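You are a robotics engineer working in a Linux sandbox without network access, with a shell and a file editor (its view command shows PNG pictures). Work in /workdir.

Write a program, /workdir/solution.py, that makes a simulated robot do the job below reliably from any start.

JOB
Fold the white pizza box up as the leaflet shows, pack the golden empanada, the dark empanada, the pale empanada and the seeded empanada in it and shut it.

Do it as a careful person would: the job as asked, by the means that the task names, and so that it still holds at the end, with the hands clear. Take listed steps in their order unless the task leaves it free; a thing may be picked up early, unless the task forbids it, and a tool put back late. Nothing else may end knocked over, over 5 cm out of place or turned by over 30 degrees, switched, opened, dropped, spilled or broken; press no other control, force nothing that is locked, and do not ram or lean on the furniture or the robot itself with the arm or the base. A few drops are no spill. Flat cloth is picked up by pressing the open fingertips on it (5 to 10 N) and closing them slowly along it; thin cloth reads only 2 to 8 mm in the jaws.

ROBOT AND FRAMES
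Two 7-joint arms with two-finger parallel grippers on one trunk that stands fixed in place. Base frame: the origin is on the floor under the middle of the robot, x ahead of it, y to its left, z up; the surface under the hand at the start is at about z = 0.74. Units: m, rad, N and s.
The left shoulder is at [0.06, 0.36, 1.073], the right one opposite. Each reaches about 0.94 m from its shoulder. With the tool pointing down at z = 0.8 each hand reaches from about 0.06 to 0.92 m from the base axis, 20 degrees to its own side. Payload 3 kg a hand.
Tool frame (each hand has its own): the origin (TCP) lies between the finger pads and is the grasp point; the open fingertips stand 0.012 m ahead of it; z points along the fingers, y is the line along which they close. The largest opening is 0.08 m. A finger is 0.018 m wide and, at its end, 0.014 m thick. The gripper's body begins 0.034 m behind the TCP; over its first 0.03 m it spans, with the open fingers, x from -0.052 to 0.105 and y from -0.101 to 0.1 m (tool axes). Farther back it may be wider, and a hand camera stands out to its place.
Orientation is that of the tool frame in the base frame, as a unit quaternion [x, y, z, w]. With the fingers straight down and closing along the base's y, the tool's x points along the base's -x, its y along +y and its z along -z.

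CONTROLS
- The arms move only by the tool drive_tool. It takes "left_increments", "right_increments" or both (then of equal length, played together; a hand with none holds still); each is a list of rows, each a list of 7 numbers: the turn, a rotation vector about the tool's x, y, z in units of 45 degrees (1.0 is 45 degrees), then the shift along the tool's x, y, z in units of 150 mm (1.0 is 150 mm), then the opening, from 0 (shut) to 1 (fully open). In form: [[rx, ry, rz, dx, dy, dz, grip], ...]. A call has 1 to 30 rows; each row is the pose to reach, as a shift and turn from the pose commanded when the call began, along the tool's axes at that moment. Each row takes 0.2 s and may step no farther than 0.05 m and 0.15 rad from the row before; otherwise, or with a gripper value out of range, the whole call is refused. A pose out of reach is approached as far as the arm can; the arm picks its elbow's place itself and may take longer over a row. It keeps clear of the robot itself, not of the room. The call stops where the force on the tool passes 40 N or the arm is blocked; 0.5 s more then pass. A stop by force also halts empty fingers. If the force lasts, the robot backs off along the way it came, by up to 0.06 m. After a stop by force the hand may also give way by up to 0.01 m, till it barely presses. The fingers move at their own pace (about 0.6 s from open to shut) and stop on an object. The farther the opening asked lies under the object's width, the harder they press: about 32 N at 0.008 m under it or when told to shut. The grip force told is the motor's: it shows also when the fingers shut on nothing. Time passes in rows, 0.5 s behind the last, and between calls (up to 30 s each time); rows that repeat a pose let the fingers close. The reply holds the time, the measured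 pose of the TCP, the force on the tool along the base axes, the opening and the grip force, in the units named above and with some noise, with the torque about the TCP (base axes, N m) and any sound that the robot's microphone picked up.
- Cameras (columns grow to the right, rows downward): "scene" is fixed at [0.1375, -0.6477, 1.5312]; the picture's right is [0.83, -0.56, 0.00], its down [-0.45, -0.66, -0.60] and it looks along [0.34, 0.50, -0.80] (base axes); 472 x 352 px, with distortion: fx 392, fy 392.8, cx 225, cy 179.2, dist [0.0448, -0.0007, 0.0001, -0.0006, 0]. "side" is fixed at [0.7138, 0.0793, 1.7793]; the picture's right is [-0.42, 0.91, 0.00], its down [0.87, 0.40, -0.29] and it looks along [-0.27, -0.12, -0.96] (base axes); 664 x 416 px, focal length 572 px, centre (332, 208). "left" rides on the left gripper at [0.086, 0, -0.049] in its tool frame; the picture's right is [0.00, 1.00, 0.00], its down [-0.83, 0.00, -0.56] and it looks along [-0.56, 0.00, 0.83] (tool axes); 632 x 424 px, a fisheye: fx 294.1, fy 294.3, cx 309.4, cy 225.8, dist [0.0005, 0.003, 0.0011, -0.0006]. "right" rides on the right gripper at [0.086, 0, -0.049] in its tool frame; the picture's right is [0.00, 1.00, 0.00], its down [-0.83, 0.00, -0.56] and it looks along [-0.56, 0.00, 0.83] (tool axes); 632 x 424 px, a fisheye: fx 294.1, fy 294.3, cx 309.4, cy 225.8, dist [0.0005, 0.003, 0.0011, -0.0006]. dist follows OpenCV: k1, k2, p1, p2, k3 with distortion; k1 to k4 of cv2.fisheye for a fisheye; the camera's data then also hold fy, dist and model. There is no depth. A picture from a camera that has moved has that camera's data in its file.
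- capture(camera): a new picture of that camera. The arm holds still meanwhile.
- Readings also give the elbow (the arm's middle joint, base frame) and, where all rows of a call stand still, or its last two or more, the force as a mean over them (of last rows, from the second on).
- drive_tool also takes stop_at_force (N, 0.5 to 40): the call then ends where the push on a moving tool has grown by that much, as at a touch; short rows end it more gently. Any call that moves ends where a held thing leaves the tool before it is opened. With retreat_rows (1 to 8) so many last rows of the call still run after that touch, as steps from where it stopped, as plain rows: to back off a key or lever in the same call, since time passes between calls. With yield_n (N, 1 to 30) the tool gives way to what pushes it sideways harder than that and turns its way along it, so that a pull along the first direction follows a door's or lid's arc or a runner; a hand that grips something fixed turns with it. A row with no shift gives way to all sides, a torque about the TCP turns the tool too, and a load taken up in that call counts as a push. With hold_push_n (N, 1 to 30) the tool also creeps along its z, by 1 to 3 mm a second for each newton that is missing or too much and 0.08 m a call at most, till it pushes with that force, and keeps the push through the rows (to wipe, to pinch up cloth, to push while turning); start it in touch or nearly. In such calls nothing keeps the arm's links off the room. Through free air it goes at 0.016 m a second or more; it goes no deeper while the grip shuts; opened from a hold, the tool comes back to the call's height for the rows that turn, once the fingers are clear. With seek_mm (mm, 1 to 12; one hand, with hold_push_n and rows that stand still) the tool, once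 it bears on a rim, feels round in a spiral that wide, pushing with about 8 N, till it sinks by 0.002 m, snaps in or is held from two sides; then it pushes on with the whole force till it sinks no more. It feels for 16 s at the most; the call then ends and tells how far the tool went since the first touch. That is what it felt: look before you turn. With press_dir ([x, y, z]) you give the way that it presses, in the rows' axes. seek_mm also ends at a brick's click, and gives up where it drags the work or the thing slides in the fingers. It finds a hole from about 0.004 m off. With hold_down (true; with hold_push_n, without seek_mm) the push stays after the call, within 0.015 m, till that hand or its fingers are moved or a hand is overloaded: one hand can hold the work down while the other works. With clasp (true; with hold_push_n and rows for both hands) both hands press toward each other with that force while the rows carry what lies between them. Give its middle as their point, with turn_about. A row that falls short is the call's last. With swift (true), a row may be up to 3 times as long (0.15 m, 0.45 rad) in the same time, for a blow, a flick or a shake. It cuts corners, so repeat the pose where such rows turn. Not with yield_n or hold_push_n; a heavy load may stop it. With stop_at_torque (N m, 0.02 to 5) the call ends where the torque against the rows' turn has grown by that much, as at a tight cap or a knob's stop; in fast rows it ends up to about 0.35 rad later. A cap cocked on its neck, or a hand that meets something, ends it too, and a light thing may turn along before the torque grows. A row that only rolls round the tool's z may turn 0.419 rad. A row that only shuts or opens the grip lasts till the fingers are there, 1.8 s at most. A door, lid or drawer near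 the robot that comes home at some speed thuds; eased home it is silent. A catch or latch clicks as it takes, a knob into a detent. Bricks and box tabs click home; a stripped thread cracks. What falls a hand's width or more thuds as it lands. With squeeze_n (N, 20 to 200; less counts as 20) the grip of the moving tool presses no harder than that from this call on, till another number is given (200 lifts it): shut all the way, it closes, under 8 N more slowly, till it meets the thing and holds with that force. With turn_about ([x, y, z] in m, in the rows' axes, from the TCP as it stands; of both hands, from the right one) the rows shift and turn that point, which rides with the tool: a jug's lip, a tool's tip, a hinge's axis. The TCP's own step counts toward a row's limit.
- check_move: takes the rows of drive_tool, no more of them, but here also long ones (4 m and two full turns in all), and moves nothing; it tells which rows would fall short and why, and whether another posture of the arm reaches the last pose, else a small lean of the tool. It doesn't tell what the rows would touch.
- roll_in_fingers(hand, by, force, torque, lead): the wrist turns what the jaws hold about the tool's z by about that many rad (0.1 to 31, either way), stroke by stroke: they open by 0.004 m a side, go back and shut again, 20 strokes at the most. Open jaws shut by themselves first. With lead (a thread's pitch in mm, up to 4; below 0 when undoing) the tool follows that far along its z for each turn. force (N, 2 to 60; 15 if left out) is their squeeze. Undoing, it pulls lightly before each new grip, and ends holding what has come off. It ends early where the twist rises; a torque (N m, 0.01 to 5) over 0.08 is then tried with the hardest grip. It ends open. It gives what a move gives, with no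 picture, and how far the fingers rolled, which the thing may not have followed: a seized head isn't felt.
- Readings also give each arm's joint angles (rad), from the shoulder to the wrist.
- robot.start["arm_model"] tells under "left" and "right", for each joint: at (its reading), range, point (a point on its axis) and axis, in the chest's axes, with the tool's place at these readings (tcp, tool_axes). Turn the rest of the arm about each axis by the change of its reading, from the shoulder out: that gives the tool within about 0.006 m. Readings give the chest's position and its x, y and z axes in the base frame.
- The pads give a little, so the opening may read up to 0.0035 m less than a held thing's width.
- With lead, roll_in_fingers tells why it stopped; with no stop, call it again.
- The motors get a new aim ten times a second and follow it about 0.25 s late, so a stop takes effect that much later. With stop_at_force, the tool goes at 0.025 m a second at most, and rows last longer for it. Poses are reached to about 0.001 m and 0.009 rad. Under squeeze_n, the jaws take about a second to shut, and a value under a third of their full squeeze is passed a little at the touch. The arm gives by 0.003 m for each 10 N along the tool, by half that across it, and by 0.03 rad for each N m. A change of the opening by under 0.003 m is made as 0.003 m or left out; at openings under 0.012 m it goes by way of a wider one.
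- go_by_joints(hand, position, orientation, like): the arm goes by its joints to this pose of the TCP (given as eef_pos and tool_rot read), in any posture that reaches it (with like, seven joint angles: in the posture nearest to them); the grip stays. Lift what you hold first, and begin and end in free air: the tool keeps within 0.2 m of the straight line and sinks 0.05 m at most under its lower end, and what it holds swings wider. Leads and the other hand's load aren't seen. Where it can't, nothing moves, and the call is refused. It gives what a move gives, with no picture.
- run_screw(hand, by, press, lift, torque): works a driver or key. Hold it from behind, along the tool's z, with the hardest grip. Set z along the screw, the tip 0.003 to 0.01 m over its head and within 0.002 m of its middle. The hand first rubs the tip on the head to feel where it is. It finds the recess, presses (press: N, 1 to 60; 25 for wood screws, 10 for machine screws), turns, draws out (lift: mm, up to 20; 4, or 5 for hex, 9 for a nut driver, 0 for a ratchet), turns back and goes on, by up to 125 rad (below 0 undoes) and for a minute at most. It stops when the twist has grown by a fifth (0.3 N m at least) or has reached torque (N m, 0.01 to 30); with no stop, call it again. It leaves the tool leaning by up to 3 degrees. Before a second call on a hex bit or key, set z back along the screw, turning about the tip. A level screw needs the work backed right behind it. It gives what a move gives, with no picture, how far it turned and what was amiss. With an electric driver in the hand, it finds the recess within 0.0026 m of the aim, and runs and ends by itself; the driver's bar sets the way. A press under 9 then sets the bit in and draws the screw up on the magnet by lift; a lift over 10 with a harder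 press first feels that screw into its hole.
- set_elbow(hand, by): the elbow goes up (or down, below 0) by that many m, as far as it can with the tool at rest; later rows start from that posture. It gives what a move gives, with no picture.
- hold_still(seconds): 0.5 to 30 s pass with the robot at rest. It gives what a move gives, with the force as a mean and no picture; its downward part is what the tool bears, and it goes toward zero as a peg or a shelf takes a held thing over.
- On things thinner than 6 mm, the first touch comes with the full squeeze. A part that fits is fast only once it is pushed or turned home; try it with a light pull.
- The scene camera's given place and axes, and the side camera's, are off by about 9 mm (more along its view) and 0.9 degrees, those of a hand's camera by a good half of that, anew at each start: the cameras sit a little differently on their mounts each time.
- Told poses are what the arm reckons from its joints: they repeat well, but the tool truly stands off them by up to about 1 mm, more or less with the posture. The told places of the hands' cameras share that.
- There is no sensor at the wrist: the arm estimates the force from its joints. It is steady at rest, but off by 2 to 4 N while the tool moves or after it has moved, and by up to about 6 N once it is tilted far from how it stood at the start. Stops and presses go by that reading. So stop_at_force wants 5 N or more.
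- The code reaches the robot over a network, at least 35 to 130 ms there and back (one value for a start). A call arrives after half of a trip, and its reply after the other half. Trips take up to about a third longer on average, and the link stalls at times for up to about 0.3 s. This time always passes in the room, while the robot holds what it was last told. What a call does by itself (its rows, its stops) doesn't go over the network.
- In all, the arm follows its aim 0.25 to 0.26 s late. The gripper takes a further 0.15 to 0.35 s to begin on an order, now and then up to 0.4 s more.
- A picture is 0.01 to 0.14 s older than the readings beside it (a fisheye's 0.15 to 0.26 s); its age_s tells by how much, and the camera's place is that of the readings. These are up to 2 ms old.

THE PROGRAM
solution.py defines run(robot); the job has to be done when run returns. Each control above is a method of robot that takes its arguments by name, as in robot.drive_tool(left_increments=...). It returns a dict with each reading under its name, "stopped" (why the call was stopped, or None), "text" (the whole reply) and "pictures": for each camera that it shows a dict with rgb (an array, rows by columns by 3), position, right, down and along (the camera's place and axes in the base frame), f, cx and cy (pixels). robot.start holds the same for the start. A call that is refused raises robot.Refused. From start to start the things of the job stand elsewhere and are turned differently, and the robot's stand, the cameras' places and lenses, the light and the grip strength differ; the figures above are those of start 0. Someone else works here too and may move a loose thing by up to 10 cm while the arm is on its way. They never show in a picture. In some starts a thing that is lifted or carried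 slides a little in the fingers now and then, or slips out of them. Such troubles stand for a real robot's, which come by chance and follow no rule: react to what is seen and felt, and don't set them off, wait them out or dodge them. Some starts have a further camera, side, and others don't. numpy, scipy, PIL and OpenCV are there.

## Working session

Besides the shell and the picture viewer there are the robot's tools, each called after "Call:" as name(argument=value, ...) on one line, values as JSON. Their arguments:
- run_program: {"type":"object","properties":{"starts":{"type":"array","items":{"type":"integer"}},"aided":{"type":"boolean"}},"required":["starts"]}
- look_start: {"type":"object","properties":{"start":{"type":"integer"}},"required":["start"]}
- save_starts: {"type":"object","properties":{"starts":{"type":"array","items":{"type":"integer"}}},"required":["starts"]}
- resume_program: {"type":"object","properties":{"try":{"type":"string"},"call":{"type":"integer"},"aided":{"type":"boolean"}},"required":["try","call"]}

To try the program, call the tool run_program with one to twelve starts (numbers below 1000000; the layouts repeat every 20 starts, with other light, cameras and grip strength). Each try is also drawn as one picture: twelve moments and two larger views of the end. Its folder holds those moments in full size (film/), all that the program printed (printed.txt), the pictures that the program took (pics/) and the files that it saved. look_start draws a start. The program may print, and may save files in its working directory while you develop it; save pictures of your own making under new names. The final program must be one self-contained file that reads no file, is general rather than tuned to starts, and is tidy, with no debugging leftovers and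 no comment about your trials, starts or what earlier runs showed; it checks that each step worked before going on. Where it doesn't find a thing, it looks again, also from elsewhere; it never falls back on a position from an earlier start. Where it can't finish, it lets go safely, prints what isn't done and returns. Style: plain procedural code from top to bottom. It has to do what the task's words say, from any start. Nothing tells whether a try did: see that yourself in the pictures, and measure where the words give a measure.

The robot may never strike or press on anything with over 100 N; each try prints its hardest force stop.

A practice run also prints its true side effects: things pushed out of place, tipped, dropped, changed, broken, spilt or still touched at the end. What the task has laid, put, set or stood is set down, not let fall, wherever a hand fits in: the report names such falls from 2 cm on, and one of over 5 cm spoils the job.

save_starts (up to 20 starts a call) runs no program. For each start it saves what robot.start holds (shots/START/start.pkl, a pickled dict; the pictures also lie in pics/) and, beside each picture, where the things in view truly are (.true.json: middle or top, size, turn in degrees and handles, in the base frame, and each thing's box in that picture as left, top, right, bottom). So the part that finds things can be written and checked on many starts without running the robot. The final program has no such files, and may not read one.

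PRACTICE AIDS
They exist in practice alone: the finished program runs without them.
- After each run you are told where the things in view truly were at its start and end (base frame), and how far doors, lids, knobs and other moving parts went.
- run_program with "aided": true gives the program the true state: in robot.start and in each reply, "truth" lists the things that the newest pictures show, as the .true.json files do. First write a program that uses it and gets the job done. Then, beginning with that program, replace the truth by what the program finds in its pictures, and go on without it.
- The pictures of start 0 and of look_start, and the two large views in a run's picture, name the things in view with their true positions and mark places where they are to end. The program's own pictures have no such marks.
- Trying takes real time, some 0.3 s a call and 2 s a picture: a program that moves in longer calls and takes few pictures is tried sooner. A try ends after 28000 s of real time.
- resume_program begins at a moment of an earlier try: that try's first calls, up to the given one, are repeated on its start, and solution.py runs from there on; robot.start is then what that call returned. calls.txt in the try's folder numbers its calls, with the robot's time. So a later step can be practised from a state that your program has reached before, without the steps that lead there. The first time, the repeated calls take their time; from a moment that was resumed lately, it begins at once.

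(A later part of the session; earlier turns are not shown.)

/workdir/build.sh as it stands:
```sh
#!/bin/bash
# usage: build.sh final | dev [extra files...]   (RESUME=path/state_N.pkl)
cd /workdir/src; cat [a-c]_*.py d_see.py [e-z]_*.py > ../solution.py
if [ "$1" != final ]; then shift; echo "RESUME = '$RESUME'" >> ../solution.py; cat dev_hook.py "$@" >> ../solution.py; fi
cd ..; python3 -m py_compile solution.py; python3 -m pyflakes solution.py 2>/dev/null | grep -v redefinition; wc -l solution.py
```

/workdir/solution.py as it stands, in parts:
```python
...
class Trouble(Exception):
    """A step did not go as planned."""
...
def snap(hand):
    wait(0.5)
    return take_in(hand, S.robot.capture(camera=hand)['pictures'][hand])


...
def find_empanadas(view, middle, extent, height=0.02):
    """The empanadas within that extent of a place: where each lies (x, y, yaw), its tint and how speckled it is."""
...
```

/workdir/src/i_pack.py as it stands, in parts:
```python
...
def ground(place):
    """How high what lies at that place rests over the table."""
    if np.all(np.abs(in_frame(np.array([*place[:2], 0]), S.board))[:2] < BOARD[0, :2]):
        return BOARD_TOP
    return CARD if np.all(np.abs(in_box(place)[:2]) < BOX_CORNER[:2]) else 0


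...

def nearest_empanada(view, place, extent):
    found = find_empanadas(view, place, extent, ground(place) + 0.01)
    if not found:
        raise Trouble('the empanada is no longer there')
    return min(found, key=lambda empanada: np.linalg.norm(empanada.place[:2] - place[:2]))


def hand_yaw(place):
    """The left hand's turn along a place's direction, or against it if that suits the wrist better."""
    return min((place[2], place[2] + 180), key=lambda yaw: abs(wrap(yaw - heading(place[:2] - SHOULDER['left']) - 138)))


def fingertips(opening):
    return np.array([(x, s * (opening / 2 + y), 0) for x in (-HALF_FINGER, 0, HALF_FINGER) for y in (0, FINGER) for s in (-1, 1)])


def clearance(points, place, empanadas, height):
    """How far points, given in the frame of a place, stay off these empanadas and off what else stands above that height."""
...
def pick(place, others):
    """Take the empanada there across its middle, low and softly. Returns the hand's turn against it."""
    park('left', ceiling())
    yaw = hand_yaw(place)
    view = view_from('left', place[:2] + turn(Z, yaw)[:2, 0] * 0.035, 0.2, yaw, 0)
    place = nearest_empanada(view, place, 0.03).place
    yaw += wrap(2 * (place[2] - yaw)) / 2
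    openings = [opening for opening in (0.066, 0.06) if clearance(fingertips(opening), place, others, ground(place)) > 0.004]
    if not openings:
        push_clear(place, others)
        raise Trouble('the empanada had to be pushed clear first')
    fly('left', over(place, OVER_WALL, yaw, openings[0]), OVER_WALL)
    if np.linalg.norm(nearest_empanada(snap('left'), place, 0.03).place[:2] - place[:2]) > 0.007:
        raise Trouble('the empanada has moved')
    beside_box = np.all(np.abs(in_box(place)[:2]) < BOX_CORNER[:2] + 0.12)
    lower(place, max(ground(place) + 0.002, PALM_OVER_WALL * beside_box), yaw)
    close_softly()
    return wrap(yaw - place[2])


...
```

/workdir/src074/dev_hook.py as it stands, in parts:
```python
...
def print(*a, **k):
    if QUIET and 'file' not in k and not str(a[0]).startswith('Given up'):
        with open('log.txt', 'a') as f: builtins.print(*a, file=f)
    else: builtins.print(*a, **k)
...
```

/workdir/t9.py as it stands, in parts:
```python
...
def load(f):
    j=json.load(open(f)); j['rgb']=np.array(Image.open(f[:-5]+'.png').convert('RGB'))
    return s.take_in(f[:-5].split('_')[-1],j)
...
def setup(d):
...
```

```bash
cd /workdir && cp -r src src082 && python3 - <<'E'
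p='src/i_pack.py'
t=open(p).read()
old=t[t.index('def nearest_empanada('):t.index('def hand_yaw(')]
new='''def empanadas_at(view, place):
    """The place of the empanada that should lie there, and after it those of its neighbours."""
    found = [empanada.place for empanada in find_empanadas(view, place, 0.09, ground(place) + 0.01)]
    found.sort(key=lambda seen: np.linalg.norm((seen - place)[:2]))
    if not found or np.abs(found[0] - place)[:2].max() > 0.03:
        raise Trouble('the empanada is no longer there')
    return found


'''
t=t.replace(old,new)
t=t.replace("    place = nearest_empanada(view, place, 0.03).place\n","    place = empanadas_at(view, place)[0]\n")
t=t.replace("""    if np.linalg.norm(nearest_empanada(snap('left'), place, 0.03).place[:2] - place[:2]) > 0.007:
        raise Trouble('the empanada has moved')
""","""    seen, *neighbours = empanadas_at(snap('left'), place)
    if np.linalg.norm((seen - place)[:2]) > 0.007:
        raise Trouble('the empanada has moved')
    if clearance(fingertips(openings[0]), place, neighbours, ground(place)) < 0:
        raise Trouble('another empanada is in the way')
""")
open(p,'w').write(t)
E
grep -n nearest_empanada src/*.py; ./build.sh final && cp solution.py v/solution_084.py && diff v/solution_082.py solution.py; python3 - <<'E'
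import sys; sys.path.insert(0,'/workdir')
import os; os.chdir('/workdir')
import numpy as np, t9, solution as s
fs,q=t9.setup('runs/083_start157')
for a,b in ((595,598),(613,616)):
    A,B=(t9.load(f'runs/083_start157/pics/{k}_left.json') for k in (a,b))
    place=s.empanadas_at(A,np.array([0.575,0.257,166.]))[0]
    seen,*nb=s.empanadas_at(B,place)
    print(a,b,place.round(3),np.linalg.norm((seen-place)[:2]).round(4),s.clearance(s.fingertips(0.066),place,nb,s.ground(place)).round(4))
E
```

```text
src/dev_w.py:3:def nearest_empanada(view, place, extent): return SimpleNamespace(place=place)
1440 solution.py
1206,1208c1206,1210
< def nearest_empanada(view, place, extent):
<     found = find_empanadas(view, place, extent, ground(place) + 0.01)
<     if not found:
---
> def empanadas_at(view, place):
>     """The place of the empanada that should lie there, and after it those of its neighbours."""
>     found = [empanada.place for empanada in find_empanadas(view, place, 0.09, ground(place) + 0.01)]
>     found.sort(key=lambda seen: np.linalg.norm((seen - place)[:2]))
>     if not found or np.abs(found[0] - place)[:2].max() > 0.03:
1210c1212
<     return min(found, key=lambda empanada: np.linalg.norm(empanada.place[:2] - place[:2]))
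---
>     return found
1266c1268
<     place = nearest_empanada(view, place, 0.03).place
---
>     place = empanadas_at(view, place)[0]
1273c1275,1276
<     if np.linalg.norm(nearest_empanada(snap('left'), place, 0.03).place[:2] - place[:2]) > 0.007:
---
>     seen, *neighbours = empanadas_at(snap('left'), place)
>     if np.linalg.norm((seen - place)[:2]) > 0.007:
1274a1278,1279
>     if clearance(fingertips(openings[0]), place, neighbours, ground(place)) < 0:
>         raise Trouble('another empanada is in the way')
595 598 [5.75e-01 2.57e-01 3.44e+02] 0.0015 0.0062
613 616 [5.75e-01 2.57e-01 3.44e+02] 0.0015 -0.0046
```

Call:
run_program(starts=[157,170,171,172,173,174,175,176,177,178,179,184])

```text
start 157: the program ran to its end; ended at 1218 s after 684 calls; force stops 0; side effects: none; picture: runs/084_start157/film.png
truly, at the start (base frame, m): white pizza box middle [0.524, -0.198, 0.741], turned -164.0 degrees; golden empanada middle [0.46, 0.299, 0.767], turned -23.0 degrees; white pizza box inside top [0.525, -0.2, 0.743], turned -164.0 degrees; dark empanada middle [0.436, 0.223, 0.767], turned -16.0 degrees; pale empanada middle [0.575, 0.257, 0.767], turned -14.0 degrees; seeded empanada middle [0.547, 0.183, 0.767], turned -21.0 degrees; serving board middle [0.503, 0.238, 0.747], turned -109.0 degrees; white pizza box front wall middle [0.491, -0.086, 0.741], turned to -0.0 degrees (shut 90.0, open 0.0); white pizza box wall top middle [0.483, -0.058, 0.741], turned to -0.0 degrees (shut 90.0, open 0.0); white pizza box inner wall middle [0.476, -0.031, 0.741], turned to -0.0 degrees (shut 90.0, open 0.0); white pizza box left front ear middle [0.613, -0.05, 0.741], turned to -0.0 degrees (shut 90.0, open 0.0); white pizza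 box left side middle [0.646, -0.163, 0.741], turned to 0.0 degrees (shut 90.0, open 0.0); white pizza box right front ear middle [0.369, -0.121, 0.741], turned to -0.0 degrees (shut 90.0, open 0.0); white pizza box right side middle [0.402, -0.234, 0.741], turned to 0.0 degrees (shut 90.0, open 0.0); white pizza box back wall middle [0.557, -0.311, 0.741], turned to -0.0 degrees (shut 90.0, open 0.0); white pizza box left back ear middle [0.679, -0.275, 0.741], turned to 0.0 degrees (shut 90.0, open 0.0)
truly, at the end (base frame, m): white pizza box middle [0.502, -0.086, 0.741], turned -176.0 degrees; golden empanada middle [0.55, -0.12, 0.756], turned -176.0 degrees; white pizza box inside top [0.502, -0.087, 0.743], turned -176.0 degrees; dark empanada middle [0.459, -0.126, 0.756], turned 3.0 degrees; pale empanada middle [0.546, -0.052, 0.756], turned -175.0 degrees; seeded empanada middle [0.455, -0.057, 0.756], turned -2.0 degrees; white pizza box lid middle [0.502, -0.093, 0.789], turned to 94.3 degrees (shut 90.0, open 0.0); serving board middle [0.503, 0.238, 0.747], turned -109.0 degrees; white pizza box wall top middle [0.496, 0.003, 0.793], turned to 79.7 degrees (shut 90.0, open 0.0); white pizza box right lid wing middle [0.406, -0.096, 0.769], turned to 91.3 degrees (shut 90.0, open 0.0); white pizza box right side middle [0.401, -0.092, 0.767], turned to 89.9 degrees (shut 90.0, open 0.0); white pizza box right front ear middle [0.424, -0.002, 0.767], turned to 89.6 degrees (shut 90.0, open 0.0); white pizza box right back ear middle [0.435, -0.178, 0.767], turned to 89.5 degrees (shut 90.0, open 0.0); white pizza box inner wall middle [0.497, -0.001, 0.769], turned to 99.4 degrees (shut 90.0, open 0.0); white pizza box lid flap middle [0.497, -0.006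, 0.765], turned to 85.5 degrees (shut 90.0, open 0.0); white pizza box front wall middle [0.496, 0.006, 0.767], turned to 89.5 degrees (shut 90.0, open 0.0)
truly, parts that move: white pizza box front wall turns from 90 (shut) to 0 (open) degrees: -0 at the start, -0 to 90.7 on the way, 89.5 at the end; white pizza box wall top turns from 90 (shut) to 0 (open) degrees: -0 at the start, -0 to 97.7 on the way, 79.7 at the end; white pizza box inner wall turns from 90 (shut) to 0 (open) degrees: -0 at the start, -0 to 110.8 on the way, 99.4 at the end; white pizza box left front ear turns from 90 (shut) to 0 (open) degrees: -0 at the start, -28.9 to 141.4 on the way, 89.6 at the end; white pizza box left side turns from 90 (shut) to 0 (open) degrees: 0 at the start, 0 to 147.1 on the way, 89.6 at the end; white pizza box right front ear turns from 90 (shut) to 0 (open) degrees: -0 at the start, -27.9 to 143.5 on the way, 89.6 at the end; white pizza box right side turns from 90 (shut) to 0 (open) degrees: 0 at the start, 0 to 146.7 on the way, 89.9 at the end; white pizza box back wall turns from 90 (shut) to 0 (open) degrees: -0 at the start, -0.6 to 90.5 on the way, 87.9 at the end
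a move of the left hand has stopped in row 16 (left hand): the force on the tool changed by as much as was asked; the commanded pose now lies on the row's line, as far along as the tool got
the box may have moved

start 170: the program ran to its end; ended at 1325 s after 702 calls; force stops 0; side effects: none; picture: runs/084_start170/film.png
truly, at the start (base frame, m): white pizza box middle [0.563, -0.308, 0.741], turned 153.0 degrees; golden empanada middle [0.558, 0.167, 0.767], turned 12.0 degrees; white pizza box inside top [0.562, -0.31, 0.743], turned 153.0 degrees; dark empanada middle [0.582, 0.09, 0.767], turned 19.0 degrees; pale empanada middle [0.676, 0.199, 0.767], turned 21.0 degrees; seeded empanada middle [0.696, 0.122, 0.767], turned 14.0 degrees; serving board middle [0.628, 0.142, 0.747], turned -74.0 degrees; white pizza box right side middle [0.45, -0.25, 0.741], turned to 0.0 degrees (shut 90.0, open 0.0); white pizza box right front ear middle [0.504, -0.146, 0.741], turned to -0.0 degrees (shut 90.0, open 0.0); white pizza box right back ear middle [0.396, -0.354, 0.741], turned to 0.0 degrees (shut 90.0, open 0.0); white pizza box front wall middle [0.617, -0.204, 0.741], turned to -0.0 degrees (shut 90.0, open 0.0); white pizza box back wall middle [0.509, -0.413, 0.741], turned to -0.0 degrees (shut 90.0, open 0.0); white pizza box wall top middle [0.63, -0.179, 0.741], turned to -0.0 degrees (shut 90.0, open 0.0); white pizza box inner wall middle [0.643, -0.154, 0.741], turned to -0.0 degrees (shut 90.0, open 0.0); white pizza box right lid wing middle [0.352, -0.461, 0.741], turned to 0.0 degrees (shut 90.0, open 0.0); white pizza box left side middle [0.676, -0.367, 0.741], turned to 0.0 degrees (shut 90.0, open 0.0)
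truly, at the end (base frame, m): white pizza box middle [0.502, -0.095, 0.741], turned -176.0 degrees; golden empanada middle [0.55, -0.129, 0.756], turned -173.0 degrees; white pizza box inside top [0.502, -0.097, 0.743], turned -176.0 degrees; dark empanada middle [0.459, -0.135, 0.756], turned 6.0 degrees; pale empanada middle [0.544, -0.06, 0.756], turned -176.0 degrees; seeded empanada middle [0.456, -0.067, 0.756], turned -1.0 degrees; white pizza box lid middle [0.502, -0.102, 0.789], turned to 94.5 degrees (shut 90.0, open 0.0); white pizza box wall top middle [0.496, -0.007, 0.793], turned to 81.1 degrees (shut 90.0, open 0.0); white pizza box right lid wing middle [0.405, -0.106, 0.769], turned to 90.5 degrees (shut 90.0, open 0.0); white pizza box right side middle [0.4, -0.102, 0.767], turned to 90.0 degrees (shut 90.0, open 0.0); white pizza box right front ear middle [0.423, -0.012, 0.767], turned to 89.6 degrees (shut 90.0, open 0.0); white pizza box right back ear middle [0.435, -0.188, 0.767], turned to 89.5 degrees (shut 90.0, open 0.0); white pizza box inner wall middle [0.496, -0.01, 0.768], turned to 98.0 degrees (shut 90.0, open 0.0); white pizza box lid flap middle [0.496, -0.015, 0.765], turned to 85.3 degrees (shut 90.0, open 0.0); white pizza box front wall middle [0.495, -0.003, 0.767], turned to 89.5 degrees (shut 90.0, open 0.0); white pizza box back wall middle [0.508, -0.187, 0.767], turned to 87.7 degrees (shut 90.0, open 0.0)
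truly, parts that move: white pizza box right side turns from 90 (shut) to 0 (open) degrees: 0 at the start, 0 to 146.8 on the way, 90 at the end; white pizza box right front ear turns from 90 (shut) to 0 (open) degrees: -0 at the start, -27.9 to 142.8 on the way, 89.6 at the end; white pizza box right back ear turns from 90 (shut) to 0 (open) degrees: 0 at the start, -27.9 to 148.6 on the way, 89.5 at the end; white pizza box front wall turns from 90 (shut) to 0 (open) degrees: -0 at the start, -0.1 to 90.7 on the way, 89.5 at the end; white pizza box back wall turns from 90 (shut) to 0 (open) degrees: -0 at the start, -0.5 to 90.5 on the way, 87.7 at the end; white pizza box wall top turns from 90 (shut) to 0 (open) degrees: -0 at the start, -0 to 98 on the way, 81.1 at the end; white pizza box inner wall turns from 90 (shut) to 0 (open) degrees: -0 at the start, -0 to 109.8 on the way, 98 at the end; white pizza box right lid wing turns from 90 (shut) to 0 (open) degrees: 0 at the start, -0.1 to 152.8 on the way, 90.5 at the end
the empanada is no longer there
the box may have moved

start 171: the program ran to its end; ended at 1227 s after 685 calls; force stops 0; side effects: none; picture: runs/084_start171/film.png
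truly, at the start (base frame, m): white pizza box middle [0.493, -0.208, 0.741], turned 148.0 degrees; golden empanada middle [0.558, 0.062, 0.767], turned 128.0 degrees; white pizza box inside top [0.492, -0.209, 0.743], turned 148.0 degrees; dark empanada middle [0.616, 0.117, 0.767], turned 135.0 degrees; pale empanada middle [0.477, 0.153, 0.767], turned 137.0 degrees; seeded empanada middle [0.537, 0.205, 0.767], turned 130.0 degrees; serving board middle [0.55, 0.135, 0.747], turned 42.0 degrees; white pizza box left side middle [0.601, -0.275, 0.741], turned to 0.0 degrees (shut 90.0, open 0.0); white pizza box left front ear middle [0.663, -0.175, 0.741], turned to -0.0 degrees (shut 90.0, open 0.0); white pizza box left back ear middle [0.539, -0.374, 0.741], turned to 0.0 degrees (shut 90.0, open 0.0); white pizza box front wall middle [0.555, -0.108, 0.741], turned to -0.0 degrees (shut 90.0, open 0.0); white pizza box back wall middle [0.431, -0.307, 0.741], turned to -0.0 degrees (shut 90.0, open 0.0); white pizza box wall top middle [0.57, -0.084, 0.741], turned to -0.0 degrees (shut 90.0, open 0.0); white pizza box inner wall middle [0.585, -0.059, 0.741], turned to -0.0 degrees (shut 90.0, open 0.0); leaflet middle [0.871, -0.171, 0.873], turned -95.0 degrees; white pizza box right front ear middle [0.447, -0.041, 0.741], turned to -0.0 degrees (shut 90.0, open 0.0)
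truly, at the end (base frame, m): white pizza box middle [0.517, -0.132, 0.741], turned -176.0 degrees; golden empanada middle [0.563, -0.167, 0.756], turned 179.0 degrees; white pizza box inside top [0.517, -0.134, 0.743], turned -176.0 degrees; dark empanada middle [0.475, -0.172, 0.756], turned 4.0 degrees; pale empanada middle [0.559, -0.099, 0.756], turned -179.0 degrees; white pizza box lid middle [0.518, -0.139, 0.789], turned to 94.5 degrees (shut 90.0, open 0.0); white pizza box wall top middle [0.512, -0.044, 0.793], turned to 82.5 degrees (shut 90.0, open 0.0); white pizza box right lid wing middle [0.421, -0.143, 0.769], turned to 90.6 degrees (shut 90.0, open 0.0); white pizza box right side middle [0.416, -0.139, 0.767], turned to 89.9 degrees (shut 90.0, open 0.0); white pizza box right back ear middle [0.45, -0.225, 0.767], turned to 89.5 degrees (shut 90.0, open 0.0); white pizza box right front ear middle [0.44, -0.049, 0.767], turned to 89.6 degrees (shut 90.0, open 0.0); white pizza box inner wall middle [0.512, -0.048, 0.768], turned to 96.7 degrees (shut 90.0, open 0.0); white pizza box lid flap middle [0.512, -0.052, 0.765], turned to 85.3 degrees (shut 90.0, open 0.0); white pizza box front wall middle [0.511, -0.041, 0.767], turned to 89.5 degrees (shut 90.0, open 0.0); white pizza box back wall middle [0.523, -0.225, 0.767], turned to 87.7 degrees (shut 90.0, open 0.0); white pizza box left lid wing middle [0.614, -0.13, 0.769], turned to 90.2 degrees (shut 90.0, open 0.0)
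truly, parts that move: white pizza box left side turns from 90 (shut) to 0 (open) degrees: 0 at the start, 0 to 147.2 on the way, 89.6 at the end; white pizza box left front ear turns from 90 (shut) to 0 (open) degrees: -0 at the start, -29.5 to 141.7 on the way, 89.6 at the end; white pizza box left back ear turns from 90 (shut) to 0 (open) degrees: 0 at the start, -29.5 to 148.7 on the way, 89.5 at the end; white pizza box front wall turns from 90 (shut) to 0 (open) degrees: -0 at the start, -0 to 90.8 on the way, 89.5 at the end; white pizza box back wall turns from 90 (shut) to 0 (open) degrees: -0 at the start, -1.3 to 90.5 on the way, 87.7 at the end; white pizza box wall top turns from 90 (shut) to 0 (open) degrees: -0 at the start, -0 to 98 on the way, 82.5 at the end; white pizza box inner wall turns from 90 (shut) to 0 (open) degrees: -0 at the start, -0 to 107 on the way, 96.7 at the end; white pizza box right front ear turns from 90 (shut) to 0 (open) degrees: -0 at the start, -32 to 143.5 on the way, 89.6 at the end
the empanada is no longer there
the box may have moved

start 172: the program ran to its end; ended at 1279 s after 695 calls; force stops 0; side effects: none; picture: runs/084_start172/film.png
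truly, at the start (base frame, m): white pizza box middle [0.387, -0.203, 0.741], turned -177.0 degrees; golden empanada middle [0.463, 0.184, 0.767], turned -44.0 degrees; white pizza box inside top [0.387, -0.204, 0.743], turned -177.0 degrees; dark empanada middle [0.413, 0.122, 0.767], turned -37.0 degrees; pale empanada middle [0.556, 0.105, 0.767], turned -35.0 degrees; seeded empanada middle [0.503, 0.045, 0.767], turned -42.0 degrees; white pizza box left side middle [0.514, -0.196, 0.741], turned to 0.0 degrees (shut 90.0, open 0.0); white pizza box left back ear middle [0.52, -0.312, 0.741], turned to 0.0 degrees (shut 90.0, open 0.0); white pizza box back wall middle [0.394, -0.32, 0.741], turned to -0.0 degrees (shut 90.0, open 0.0); white pizza box left front ear middle [0.508, -0.078, 0.741], turned to -0.0 degrees (shut 90.0, open 0.0); white pizza box left lid wing middle [0.517, -0.429, 0.741], turned to 0.0 degrees (shut 90.0, open 0.0); leaflet middle [0.759, -0.308, 0.873], turned -102.0 degrees; serving board middle [0.481, 0.113, 0.747], turned -130.0 degrees; white pizza box lid middle [0.4, -0.432, 0.741], turned to 0.0 degrees (shut 90.0, open 0.0); white pizza box front wall middle [0.381, -0.086, 0.741], turned to -0.0 degrees (shut 90.0, open 0.0); white pizza box wall top middle [0.379, -0.057, 0.741], turned to -0.0 degrees (shut 90.0, open 0.0)
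truly, at the end (base frame, m): white pizza box middle [0.463, -0.153, 0.741], turned -178.0 degrees; golden empanada middle [0.505, -0.188, 0.756], turned 175.0 degrees; white pizza box inside top [0.463, -0.154, 0.743], turned -178.0 degrees; dark empanada middle [0.42, -0.191, 0.756], turned 2.0 degrees; pale empanada middle [0.505, -0.12, 0.756], turned -177.0 degrees; seeded empanada middle [0.417, -0.122, 0.756], turned -3.0 degrees; white pizza box lid middle [0.463, -0.16, 0.789], turned to 94.4 degrees (shut 90.0, open 0.0); white pizza box wall top middle [0.46, -0.064, 0.793], turned to 80.4 degrees (shut 90.0, open 0.0); white pizza box right lid wing middle [0.366, -0.16, 0.769], turned to 90.8 degrees (shut 90.0, open 0.0); white pizza box right side middle [0.361, -0.156, 0.767], turned to 89.7 degrees (shut 90.0, open 0.0); white pizza box right front ear middle [0.387, -0.067, 0.767], turned to 89.6 degrees (shut 90.0, open 0.0); white pizza box right back ear middle [0.393, -0.244, 0.767], turned to 89.5 degrees (shut 90.0, open 0.0); white pizza box inner wall middle [0.46, -0.068, 0.769], turned to 98.7 degrees (shut 90.0, open 0.0); white pizza box lid flap middle [0.46, -0.072, 0.765], turned to 85.4 degrees (shut 90.0, open 0.0); white pizza box front wall middle [0.459, -0.061, 0.767], turned to 89.5 degrees (shut 90.0, open 0.0); white pizza box back wall middle [0.466, -0.245, 0.767], turned to 87.7 degrees (shut 90.0, open 0.0)
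truly, parts that move: white pizza box left side turns from 90 (shut) to 0 (open) degrees: 0 at the start, 0 to 148.8 on the way, 89.6 at the end; white pizza box left back ear turns from 90 (shut) to 0 (open) degrees: 0 at the start, -36.3 to 149.4 on the way, 89.6 at the end; white pizza box back wall turns from 90 (shut) to 0 (open) degrees: -0 at the start, -0.8 to 90.5 on the way, 87.7 at the end; white pizza box left front ear turns from 90 (shut) to 0 (open) degrees: -0 at the start, -36.3 to 144 on the way, 89.6 at the end; white pizza box left lid wing turns from 90 (shut) to 0 (open) degrees: 0 at the start, 0 to 155.3 on the way, 90 at the end; white pizza box lid turns from 90 (shut) to 0 (open) degrees: 0 at the start, -1.4 to 94.4 on the way, 94.4 at the end; white pizza box front wall turns from 90 (shut) to 0 (open) degrees: -0 at the start, -0 to 90.6 on the way, 89.5 at the end; white pizza box wall top turns from 90 (shut) to 0 (open) degrees: -0 at the start, -0.2 to 98.1 on the way, 80.4 at the end

start 173: the program ran to its end; ended at 1207 s after 664 calls; force stops 0; side effects: none; picture: runs/084_start173/film.png
truly, at the start (base frame, m): white pizza box middle [0.435, -0.142, 0.741], turned 167.0 degrees; golden empanada middle [0.428, 0.179, 0.767], turned 88.0 degrees; white pizza box inside top [0.434, -0.144, 0.743], turned 167.0 degrees; dark empanada middle [0.508, 0.183, 0.767], turned 95.0 degrees; pale empanada middle [0.425, 0.3, 0.767], turned 97.0 degrees; seeded empanada middle [0.505, 0.301, 0.767], turned 90.0 degrees; white pizza box left front ear middle [0.585, -0.057, 0.741], turned to -0.0 degrees (shut 90.0, open 0.0); white pizza box front wall middle [0.462, -0.028, 0.741], turned to -0.0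 degrees (shut 90.0, open 0.0); white pizza box left side middle [0.559, -0.171, 0.741], turned to 0.0 degrees (shut 90.0, open 0.0); white pizza box wall top middle [0.468, 0.0, 0.741], turned to -0.0 degrees (shut 90.0, open 0.0); serving board middle [0.47, 0.24, 0.747], turned 2.0 degrees; white pizza box inner wall middle [0.475, 0.027, 0.741], turned to -0.0 degrees (shut 90.0, open 0.0); white pizza box left back ear middle [0.532, -0.285, 0.741], turned to 0.0 degrees (shut 90.0, open 0.0); white pizza box back wall middle [0.408, -0.257, 0.741], turned to -0.0 degrees (shut 90.0, open 0.0); white pizza box right front ear middle [0.338, 0.001, 0.741], turned to -0.0 degrees (shut 90.0, open 0.0); white pizza box right side middle [0.311, -0.113, 0.741], turned to 0.0 degrees (shut 90.0, open 0.0)
truly, at the end (base frame, m): white pizza box middle [0.502, -0.084, 0.741], turned -176.0 degrees; golden empanada middle [0.55, -0.118, 0.756], turned 180.0 degrees; white pizza box inside top [0.502, -0.086, 0.743], turned -176.0 degrees; dark empanada middle [0.462, -0.124, 0.756], turned 3.0 degrees; pale empanada middle [0.547, -0.05, 0.756], turned -175.0 degrees; seeded empanada middle [0.457, -0.057, 0.756], turned 2.0 degrees; serving board middle [0.47, 0.24, 0.747], turned 2.0 degrees; white pizza box lid middle [0.503, -0.091, 0.789], turned to 94.5 degrees (shut 90.0, open 0.0); white pizza box wall top middle [0.496, 0.004, 0.793], turned to 81.9 degrees (shut 90.0, open 0.0); white pizza box right lid wing middle [0.406, -0.095, 0.769], turned to 91.6 degrees (shut 90.0, open 0.0); white pizza box right side middle [0.401, -0.091, 0.767], turned to 90.0 degrees (shut 90.0, open 0.0); white pizza box right back ear middle [0.436, -0.177, 0.767], turned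 to 89.5 degrees (shut 90.0, open 0.0); white pizza box inner wall middle [0.496, 0.001, 0.768], turned to 97.3 degrees (shut 90.0, open 0.0); white pizza box lid flap middle [0.496, -0.004, 0.765], turned to 85.3 degrees (shut 90.0, open 0.0); white pizza box back wall middle [0.509, -0.176, 0.767], turned to 87.7 degrees (shut 90.0, open 0.0); white pizza box front wall middle [0.496, 0.008, 0.767], turned to 89.5 degrees (shut 90.0, open 0.0)
truly, parts that move: white pizza box left front ear turns from 90 (shut) to 0 (open) degrees: -0 at the start, -30.3 to 143.6 on the way, 89.6 at the end; white pizza box front wall turns from 90 (shut) to 0 (open) degrees: -0 at the start, -0 to 90.6 on the way, 89.5 at the end; white pizza box left side turns from 90 (shut) to 0 (open) degrees: 0 at the start, 0 to 147.4 on the way, 89.6 at the end; white pizza box wall top turns from 90 (shut) to 0 (open) degrees: -0 at the start, -0 to 98.1 on the way, 81.9 at the end; white pizza box inner wall turns from 90 (shut) to 0 (open) degrees: -0 at the start, -0 to 108.9 on the way, 97.3 at the end; white pizza box left back ear turns from 90 (shut) to 0 (open) degrees: 0 at the start, -30.3 to 148.6 on the way, 89.7 at the end; white pizza box back wall turns from 90 (shut) to 0 (open) degrees: -0 at the start, -0.6 to 90.5 on the way, 87.7 at the end; white pizza box right front ear turns from 90 (shut) to 0 (open) degrees: -0 at the start, -35.6 to 142.5 on the way, 89.6 at the end
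the box may have moved

start 174: the program ran to its end; ended at 1321 s after 702 calls; force stops 1, the hardest at 40 N; side effects: none; picture: runs/084_start174/film.png
truly, at the start (base frame, m): white pizza box middle [0.554, -0.168, 0.741], turned 161.0 degrees; golden empanada middle [0.417, 0.132, 0.767], turned 70.0 degrees; white pizza box inside top [0.553, -0.169, 0.743], turned 161.0 degrees; dark empanada middle [0.495, 0.112, 0.767], turned 77.0 degrees; pale empanada middle [0.451, 0.248, 0.767], turned 79.0 degrees; seeded empanada middle [0.528, 0.225, 0.767], turned 72.0 degrees; white pizza box back wall middle [0.516, -0.279, 0.741], turned to -0.0 degrees (shut 90.0, open 0.0); white pizza box left side middle [0.674, -0.208, 0.741], turned to 0.0 degrees (shut 90.0, open 0.0); white pizza box left back ear middle [0.637, -0.319, 0.741], turned to 0.0 degrees (shut 90.0, open 0.0); serving board middle [0.475, 0.178, 0.747], turned -16.0 degrees; white pizza box right side middle [0.433, -0.127, 0.741], turned to 0.0 degrees (shut 90.0, open 0.0); white pizza box right back ear middle [0.396, -0.238, 0.741], turned to 0.0 degrees (shut 90.0, open 0.0); white pizza box front wall middle [0.591, -0.057, 0.741], turned to -0.0 degrees (shut 90.0, open 0.0); white pizza box lid middle [0.481, -0.385, 0.741], turned to 0.0 degrees (shut 90.0, open 0.0); white pizza box wall top middle [0.6, -0.029, 0.741], turned to -0.0 degrees (shut 90.0, open 0.0); white pizza box left front ear middle [0.711, -0.097, 0.741], turned to -0.0 degrees (shut 90.0, open 0.0)
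truly, at the end (base frame, m): white pizza box middle [0.492, -0.089, 0.741], turned -176.0 degrees; golden empanada middle [0.533, -0.125, 0.756], turned 171.0 degrees; white pizza box inside top [0.492, -0.091, 0.743], turned -176.0 degrees; dark empanada middle [0.456, -0.129, 0.756], turned 4.0 degrees; pale empanada middle [0.532, -0.055, 0.756], turned 180.0 degrees; seeded empanada middle [0.455, -0.059, 0.756], turned -3.0 degrees; white pizza box lid middle [0.493, -0.096, 0.789], turned to 94.5 degrees (shut 90.0, open 0.0); white pizza box wall top middle [0.486, -0.001, 0.793], turned to 80.5 degrees (shut 90.0, open 0.0); white pizza box right lid wing middle [0.396, -0.101, 0.769], turned to 90.3 degrees (shut 90.0, open 0.0); white pizza box right side middle [0.391, -0.097, 0.767], turned to 89.7 degrees (shut 90.0, open 0.0); serving board middle [0.475, 0.178, 0.747], turned -16.0 degrees; white pizza box right front ear middle [0.414, -0.006, 0.767], turned to 89.6 degrees (shut 90.0, open 0.0); white pizza box right back ear middle [0.426, -0.183, 0.767], turned to 89.5 degrees (shut 90.0, open 0.0); white pizza box inner wall middle [0.486, -0.005, 0.769], turned to 98.6 degrees (shut 90.0, open 0.0); white pizza box lid flap middle [0.486, -0.01, 0.765], turned to 85.3 degrees (shut 90.0, open 0.0); white pizza box front wall middle [0.486, 0.002, 0.767], turned to 89.5 degrees (shut 90.0, open 0.0)
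truly, parts that move: white pizza box back wall turns from 90 (shut) to 0 (open) degrees: -0 at the start, -0.5 to 90.5 on the way, 87.7 at the end; white pizza box left side turns from 90 (shut) to 0 (open) degrees: 0 at the start, 0 to 146.6 on the way, 89.6 at the end; white pizza box left back ear turns from 90 (shut) to 0 (open) degrees: 0 at the start, -27.9 to 147.4 on the way, 89.5 at the end; white pizza box right side turns from 90 (shut) to 0 (open) degrees: 0 at the start, 0 to 147.4 on the way, 89.7 at the end; white pizza box right back ear turns from 90 (shut) to 0 (open) degrees: 0 at the start, -30.4 to 148.4 on the way, 89.5 at the end; white pizza box front wall turns from 90 (shut) to 0 (open) degrees: -0 at the start, -0 to 91 on the way, 89.5 at the end; white pizza box lid turns from 90 (shut) to 0 (open) degrees: 0 at the start, -1.6 to 94.5 on the way, 94.5 at the end; white pizza box wall top turns from 90 (shut) to 0 (open) degrees: -0 at the start, -0 to 98 on the way, 80.5 at the end
a move of the right hand has stopped in row 4 (left hand): the force on the tool passed its limit at 40 N (the readings are from after the stop); the commanded pose is now the measured one
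the box may have moved
the empanada is no longer there

start 175: the program ran to its end; ended at 1274 s after 716 calls; force stops 0; side effects: none; picture: runs/084_start175/film.png
truly, at the start (base frame, m): white pizza box middle [0.495, -0.256, 0.741], turned 166.0 degrees; golden empanada middle [0.452, 0.111, 0.767], turned 99.0 degrees; white pizza box inside top [0.494, -0.258, 0.743], turned 166.0 degrees; dark empanada middle [0.53, 0.13, 0.767], turned 106.0 degrees; pale empanada middle [0.426, 0.23, 0.767], turned 108.0 degrees; seeded empanada middle [0.505, 0.246, 0.767], turned 101.0 degrees; serving board middle [0.481, 0.179, 0.747], turned 13.0 degrees; white pizza box left front ear middle [0.646, -0.172, 0.741], turned to -0.0 degrees (shut 90.0, open 0.0); leaflet middle [0.814, -0.262, 0.873], turned -75.0 degrees; white pizza box left side middle [0.618, -0.286, 0.741], turned to 0.0 degrees (shut 90.0, open 0.0); white pizza box front wall middle [0.523, -0.142, 0.741], turned to -0.0 degrees (shut 90.0, open 0.0); white pizza box wall top middle [0.529, -0.114, 0.741], turned to -0.0 degrees (shut 90.0, open 0.0); white pizza box inner wall middle [0.536, -0.086, 0.741], turned to -0.0 degrees (shut 90.0, open 0.0); white pizza box left back ear middle [0.59, -0.399, 0.741], turned to 0.0 degrees (shut 90.0, open 0.0); white pizza box back wall middle [0.467, -0.37, 0.741], turned to -0.0 degrees (shut 90.0, open 0.0); white pizza box right front ear middle [0.399, -0.112, 0.741], turned to -0.0 degrees (shut 90.0, open 0.0)
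truly, at the end (base frame, m): white pizza box middle [0.503, -0.082, 0.741], turned -176.0 degrees; white pizza box inside top [0.503, -0.083, 0.743], turned -176.0 degrees; pale empanada middle [0.547, -0.048, 0.756], turned -176.0 degrees; seeded empanada middle [0.46, -0.051, 0.756], turned -2.0 degrees; white pizza box lid middle [0.504, -0.089, 0.789], turned to 94.5 degrees (shut 90.0, open 0.0); white pizza box wall top middle [0.497, 0.007, 0.793], turned to 80.4 degrees (shut 90.0, open 0.0); white pizza box right lid wing middle [0.407, -0.093, 0.769], turned to 89.8 degrees (shut 90.0, open 0.0); white pizza box right side middle [0.402, -0.088, 0.767], turned to 89.7 degrees (shut 90.0, open 0.0); serving board middle [0.481, 0.179, 0.747], turned 13.0 degrees; white pizza box right back ear middle [0.436, -0.175, 0.767], turned to 89.5 degrees (shut 90.0, open 0.0); white pizza box inner wall middle [0.498, 0.003, 0.769], turned to 98.7 degrees (shut 90.0, open 0.0); white pizza box lid flap middle [0.498, -0.002, 0.765], turned to 85.3 degrees (shut 90.0, open 0.0); white pizza box front wall middle [0.497, 0.01, 0.767], turned to 89.5 degrees (shut 90.0, open 0.0); white pizza box back wall middle [0.509, -0.174, 0.767], turned to 87.7 degrees (shut 90.0, open 0.0); white pizza box left lid wing middle [0.6, -0.08, 0.769], turned to 89.9 degrees (shut 90.0, open 0.0); white pizza box left front ear middle [0.57, 0.011, 0.767], turned to 89.6 degrees (shut 90.0, open 0.0)
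truly, parts that move: white pizza box left front ear turns from 90 (shut) to 0 (open) degrees: -0 at the start, -28.9 to 141.5 on the way, 89.6 at the end; white pizza box left side turns from 90 (shut) to 0 (open) degrees: 0 at the start, 0 to 147.1 on the way, 89.6 at the end; white pizza box front wall turns from 90 (shut) to 0 (open) degrees: -0 at the start, -0.1 to 90.9 on the way, 89.5 at the end; white pizza box wall top turns from 90 (shut) to 0 (open) degrees: -0 at the start, -0.5 to 97.3 on the way, 80.4 at the end; white pizza box inner wall turns from 90 (shut) to 0 (open) degrees: -0 at the start, -0.2 to 109 on the way, 98.7 at the end; white pizza box left back ear turns from 90 (shut) to 0 (open) degrees: 0 at the start, -28.9 to 148.2 on the way, 89.5 at the end; white pizza box back wall turns from 90 (shut) to 0 (open) degrees: -0 at the start, -0.6 to 90.5 on the way, 87.7 at the end; white pizza box right front ear turns from 90 (shut) to 0 (open) degrees: -0 at the start, -27.9 to 142.2 on the way, 89.6 at the end
the empanada has moved
the empanada had to be pushed clear first
the box may have moved

start 176: the program ran to its end; ended at 1235 s after 656 calls; force stops 0; side effects: none; picture: runs/084_start176/film.png
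truly, at the start (base frame, m): white pizza box middle [0.476, -0.249, 0.741], turned 154.0 degrees; golden empanada middle [0.727, 0.209, 0.767], turned -131.0 degrees; white pizza box inside top [0.475, -0.251, 0.743], turned 154.0 degrees; dark empanada middle [0.662, 0.256, 0.767], turned -124.0 degrees; pale empanada middle [0.653, 0.113, 0.767], turned -122.0 degrees; seeded empanada middle [0.59, 0.162, 0.767], turned -129.0 degrees; white pizza box left side middle [0.59, -0.306, 0.741], turned to 0.0 degrees (shut 90.0, open 0.0); serving board middle [0.656, 0.187, 0.747], turned 143.0 degrees; white pizza box left back ear middle [0.538, -0.41, 0.741], turned to 0.0 degrees (shut 90.0, open 0.0); white pizza box left front ear middle [0.642, -0.2, 0.741], turned to -0.0 degrees (shut 90.0, open 0.0); white pizza box back wall middle [0.424, -0.354, 0.741], turned to -0.0 degrees (shut 90.0, open 0.0); white pizza box front wall middle [0.528, -0.144, 0.741], turned to -0.0 degrees (shut 90.0, open 0.0); white pizza box wall top middle [0.541, -0.118, 0.741], turned to -0.0 degrees (shut 90.0, open 0.0); white pizza box inner wall middle [0.553, -0.093, 0.741], turned to -0.0 degrees (shut 90.0, open 0.0); white pizza box right side middle [0.362, -0.193, 0.741], turned to 0.0 degrees (shut 90.0, open 0.0); white pizza box left lid wing middle [0.477, -0.51, 0.741], turned to 0.0 degrees (shut 90.0, open 0.0)
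truly, at the end (base frame, m): white pizza box middle [0.503, -0.082, 0.741], turned -176.0 degrees; golden empanada middle [0.551, -0.117, 0.756], turned -179.0 degrees; white pizza box inside top [0.503, -0.084, 0.743], turned -176.0 degrees; dark empanada middle [0.46, -0.122, 0.756], turned 3.0 degrees; pale empanada middle [0.547, -0.049, 0.756], turned -178.0 degrees; seeded empanada middle [0.456, -0.054, 0.756], turned 0.0 degrees; white pizza box lid middle [0.503, -0.089, 0.789], turned to 94.5 degrees (shut 90.0, open 0.0); white pizza box wall top middle [0.497, 0.006, 0.793], turned to 83.7 degrees (shut 90.0, open 0.0); white pizza box right lid wing middle [0.407, -0.093, 0.769], turned to 91.1 degrees (shut 90.0, open 0.0); white pizza box right side middle [0.401, -0.089, 0.767], turned to 89.9 degrees (shut 90.0, open 0.0); white pizza box right front ear middle [0.425, 0.002, 0.767], turned to 89.6 degrees (shut 90.0, open 0.0); white pizza box inner wall middle [0.498, 0.002, 0.768], turned to 95.5 degrees (shut 90.0, open 0.0); white pizza box lid flap middle [0.498, -0.002, 0.765], turned to 85.3 degrees (shut 90.0, open 0.0); white pizza box front wall middle [0.497, 0.009, 0.767], turned to 89.5 degrees (shut 90.0, open 0.0); white pizza box back wall middle [0.509, -0.175, 0.767], turned to 87.7 degrees (shut 90.0, open 0.0); white pizza box left lid wing middle [0.6, -0.081, 0.769], turned to 90.4 degrees (shut 90.0, open 0.0)
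truly, parts that move: white pizza box left side turns from 90 (shut) to 0 (open) degrees: 0 at the start, 0 to 148.1 on the way, 89.6 at the end; white pizza box left back ear turns from 90 (shut) to 0 (open) degrees: 0 at the start, -33.5 to 148 on the way, 89.5 at the end; white pizza box left front ear turns from 90 (shut) to 0 (open) degrees: -0 at the start, -33.5 to 144.2 on the way, 89.6 at the end; white pizza box back wall turns from 90 (shut) to 0 (open) degrees: -0 at the start, -0.6 to 90.5 on the way, 87.7 at the end; white pizza box front wall turns from 90 (shut) to 0 (open) degrees: -0 at the start, -0 to 90.6 on the way, 89.5 at the end; white pizza box wall top turns from 90 (shut) to 0 (open) degrees: -0 at the start, -0 to 98 on the way, 83.7 at the end; white pizza box inner wall turns from 90 (shut) to 0 (open) degrees: -0 at the start, -0 to 108.7 on the way, 95.5 at the end; white pizza box right side turns from 90 (shut) to 0 (open) degrees: 0 at the start, 0 to 146.8 on the way, 89.9 at the end
the box may have moved

start 177: the program ran to its end; ended at 1204 s after 660 calls; force stops 0; side effects: none; picture: runs/084_start177/film.png
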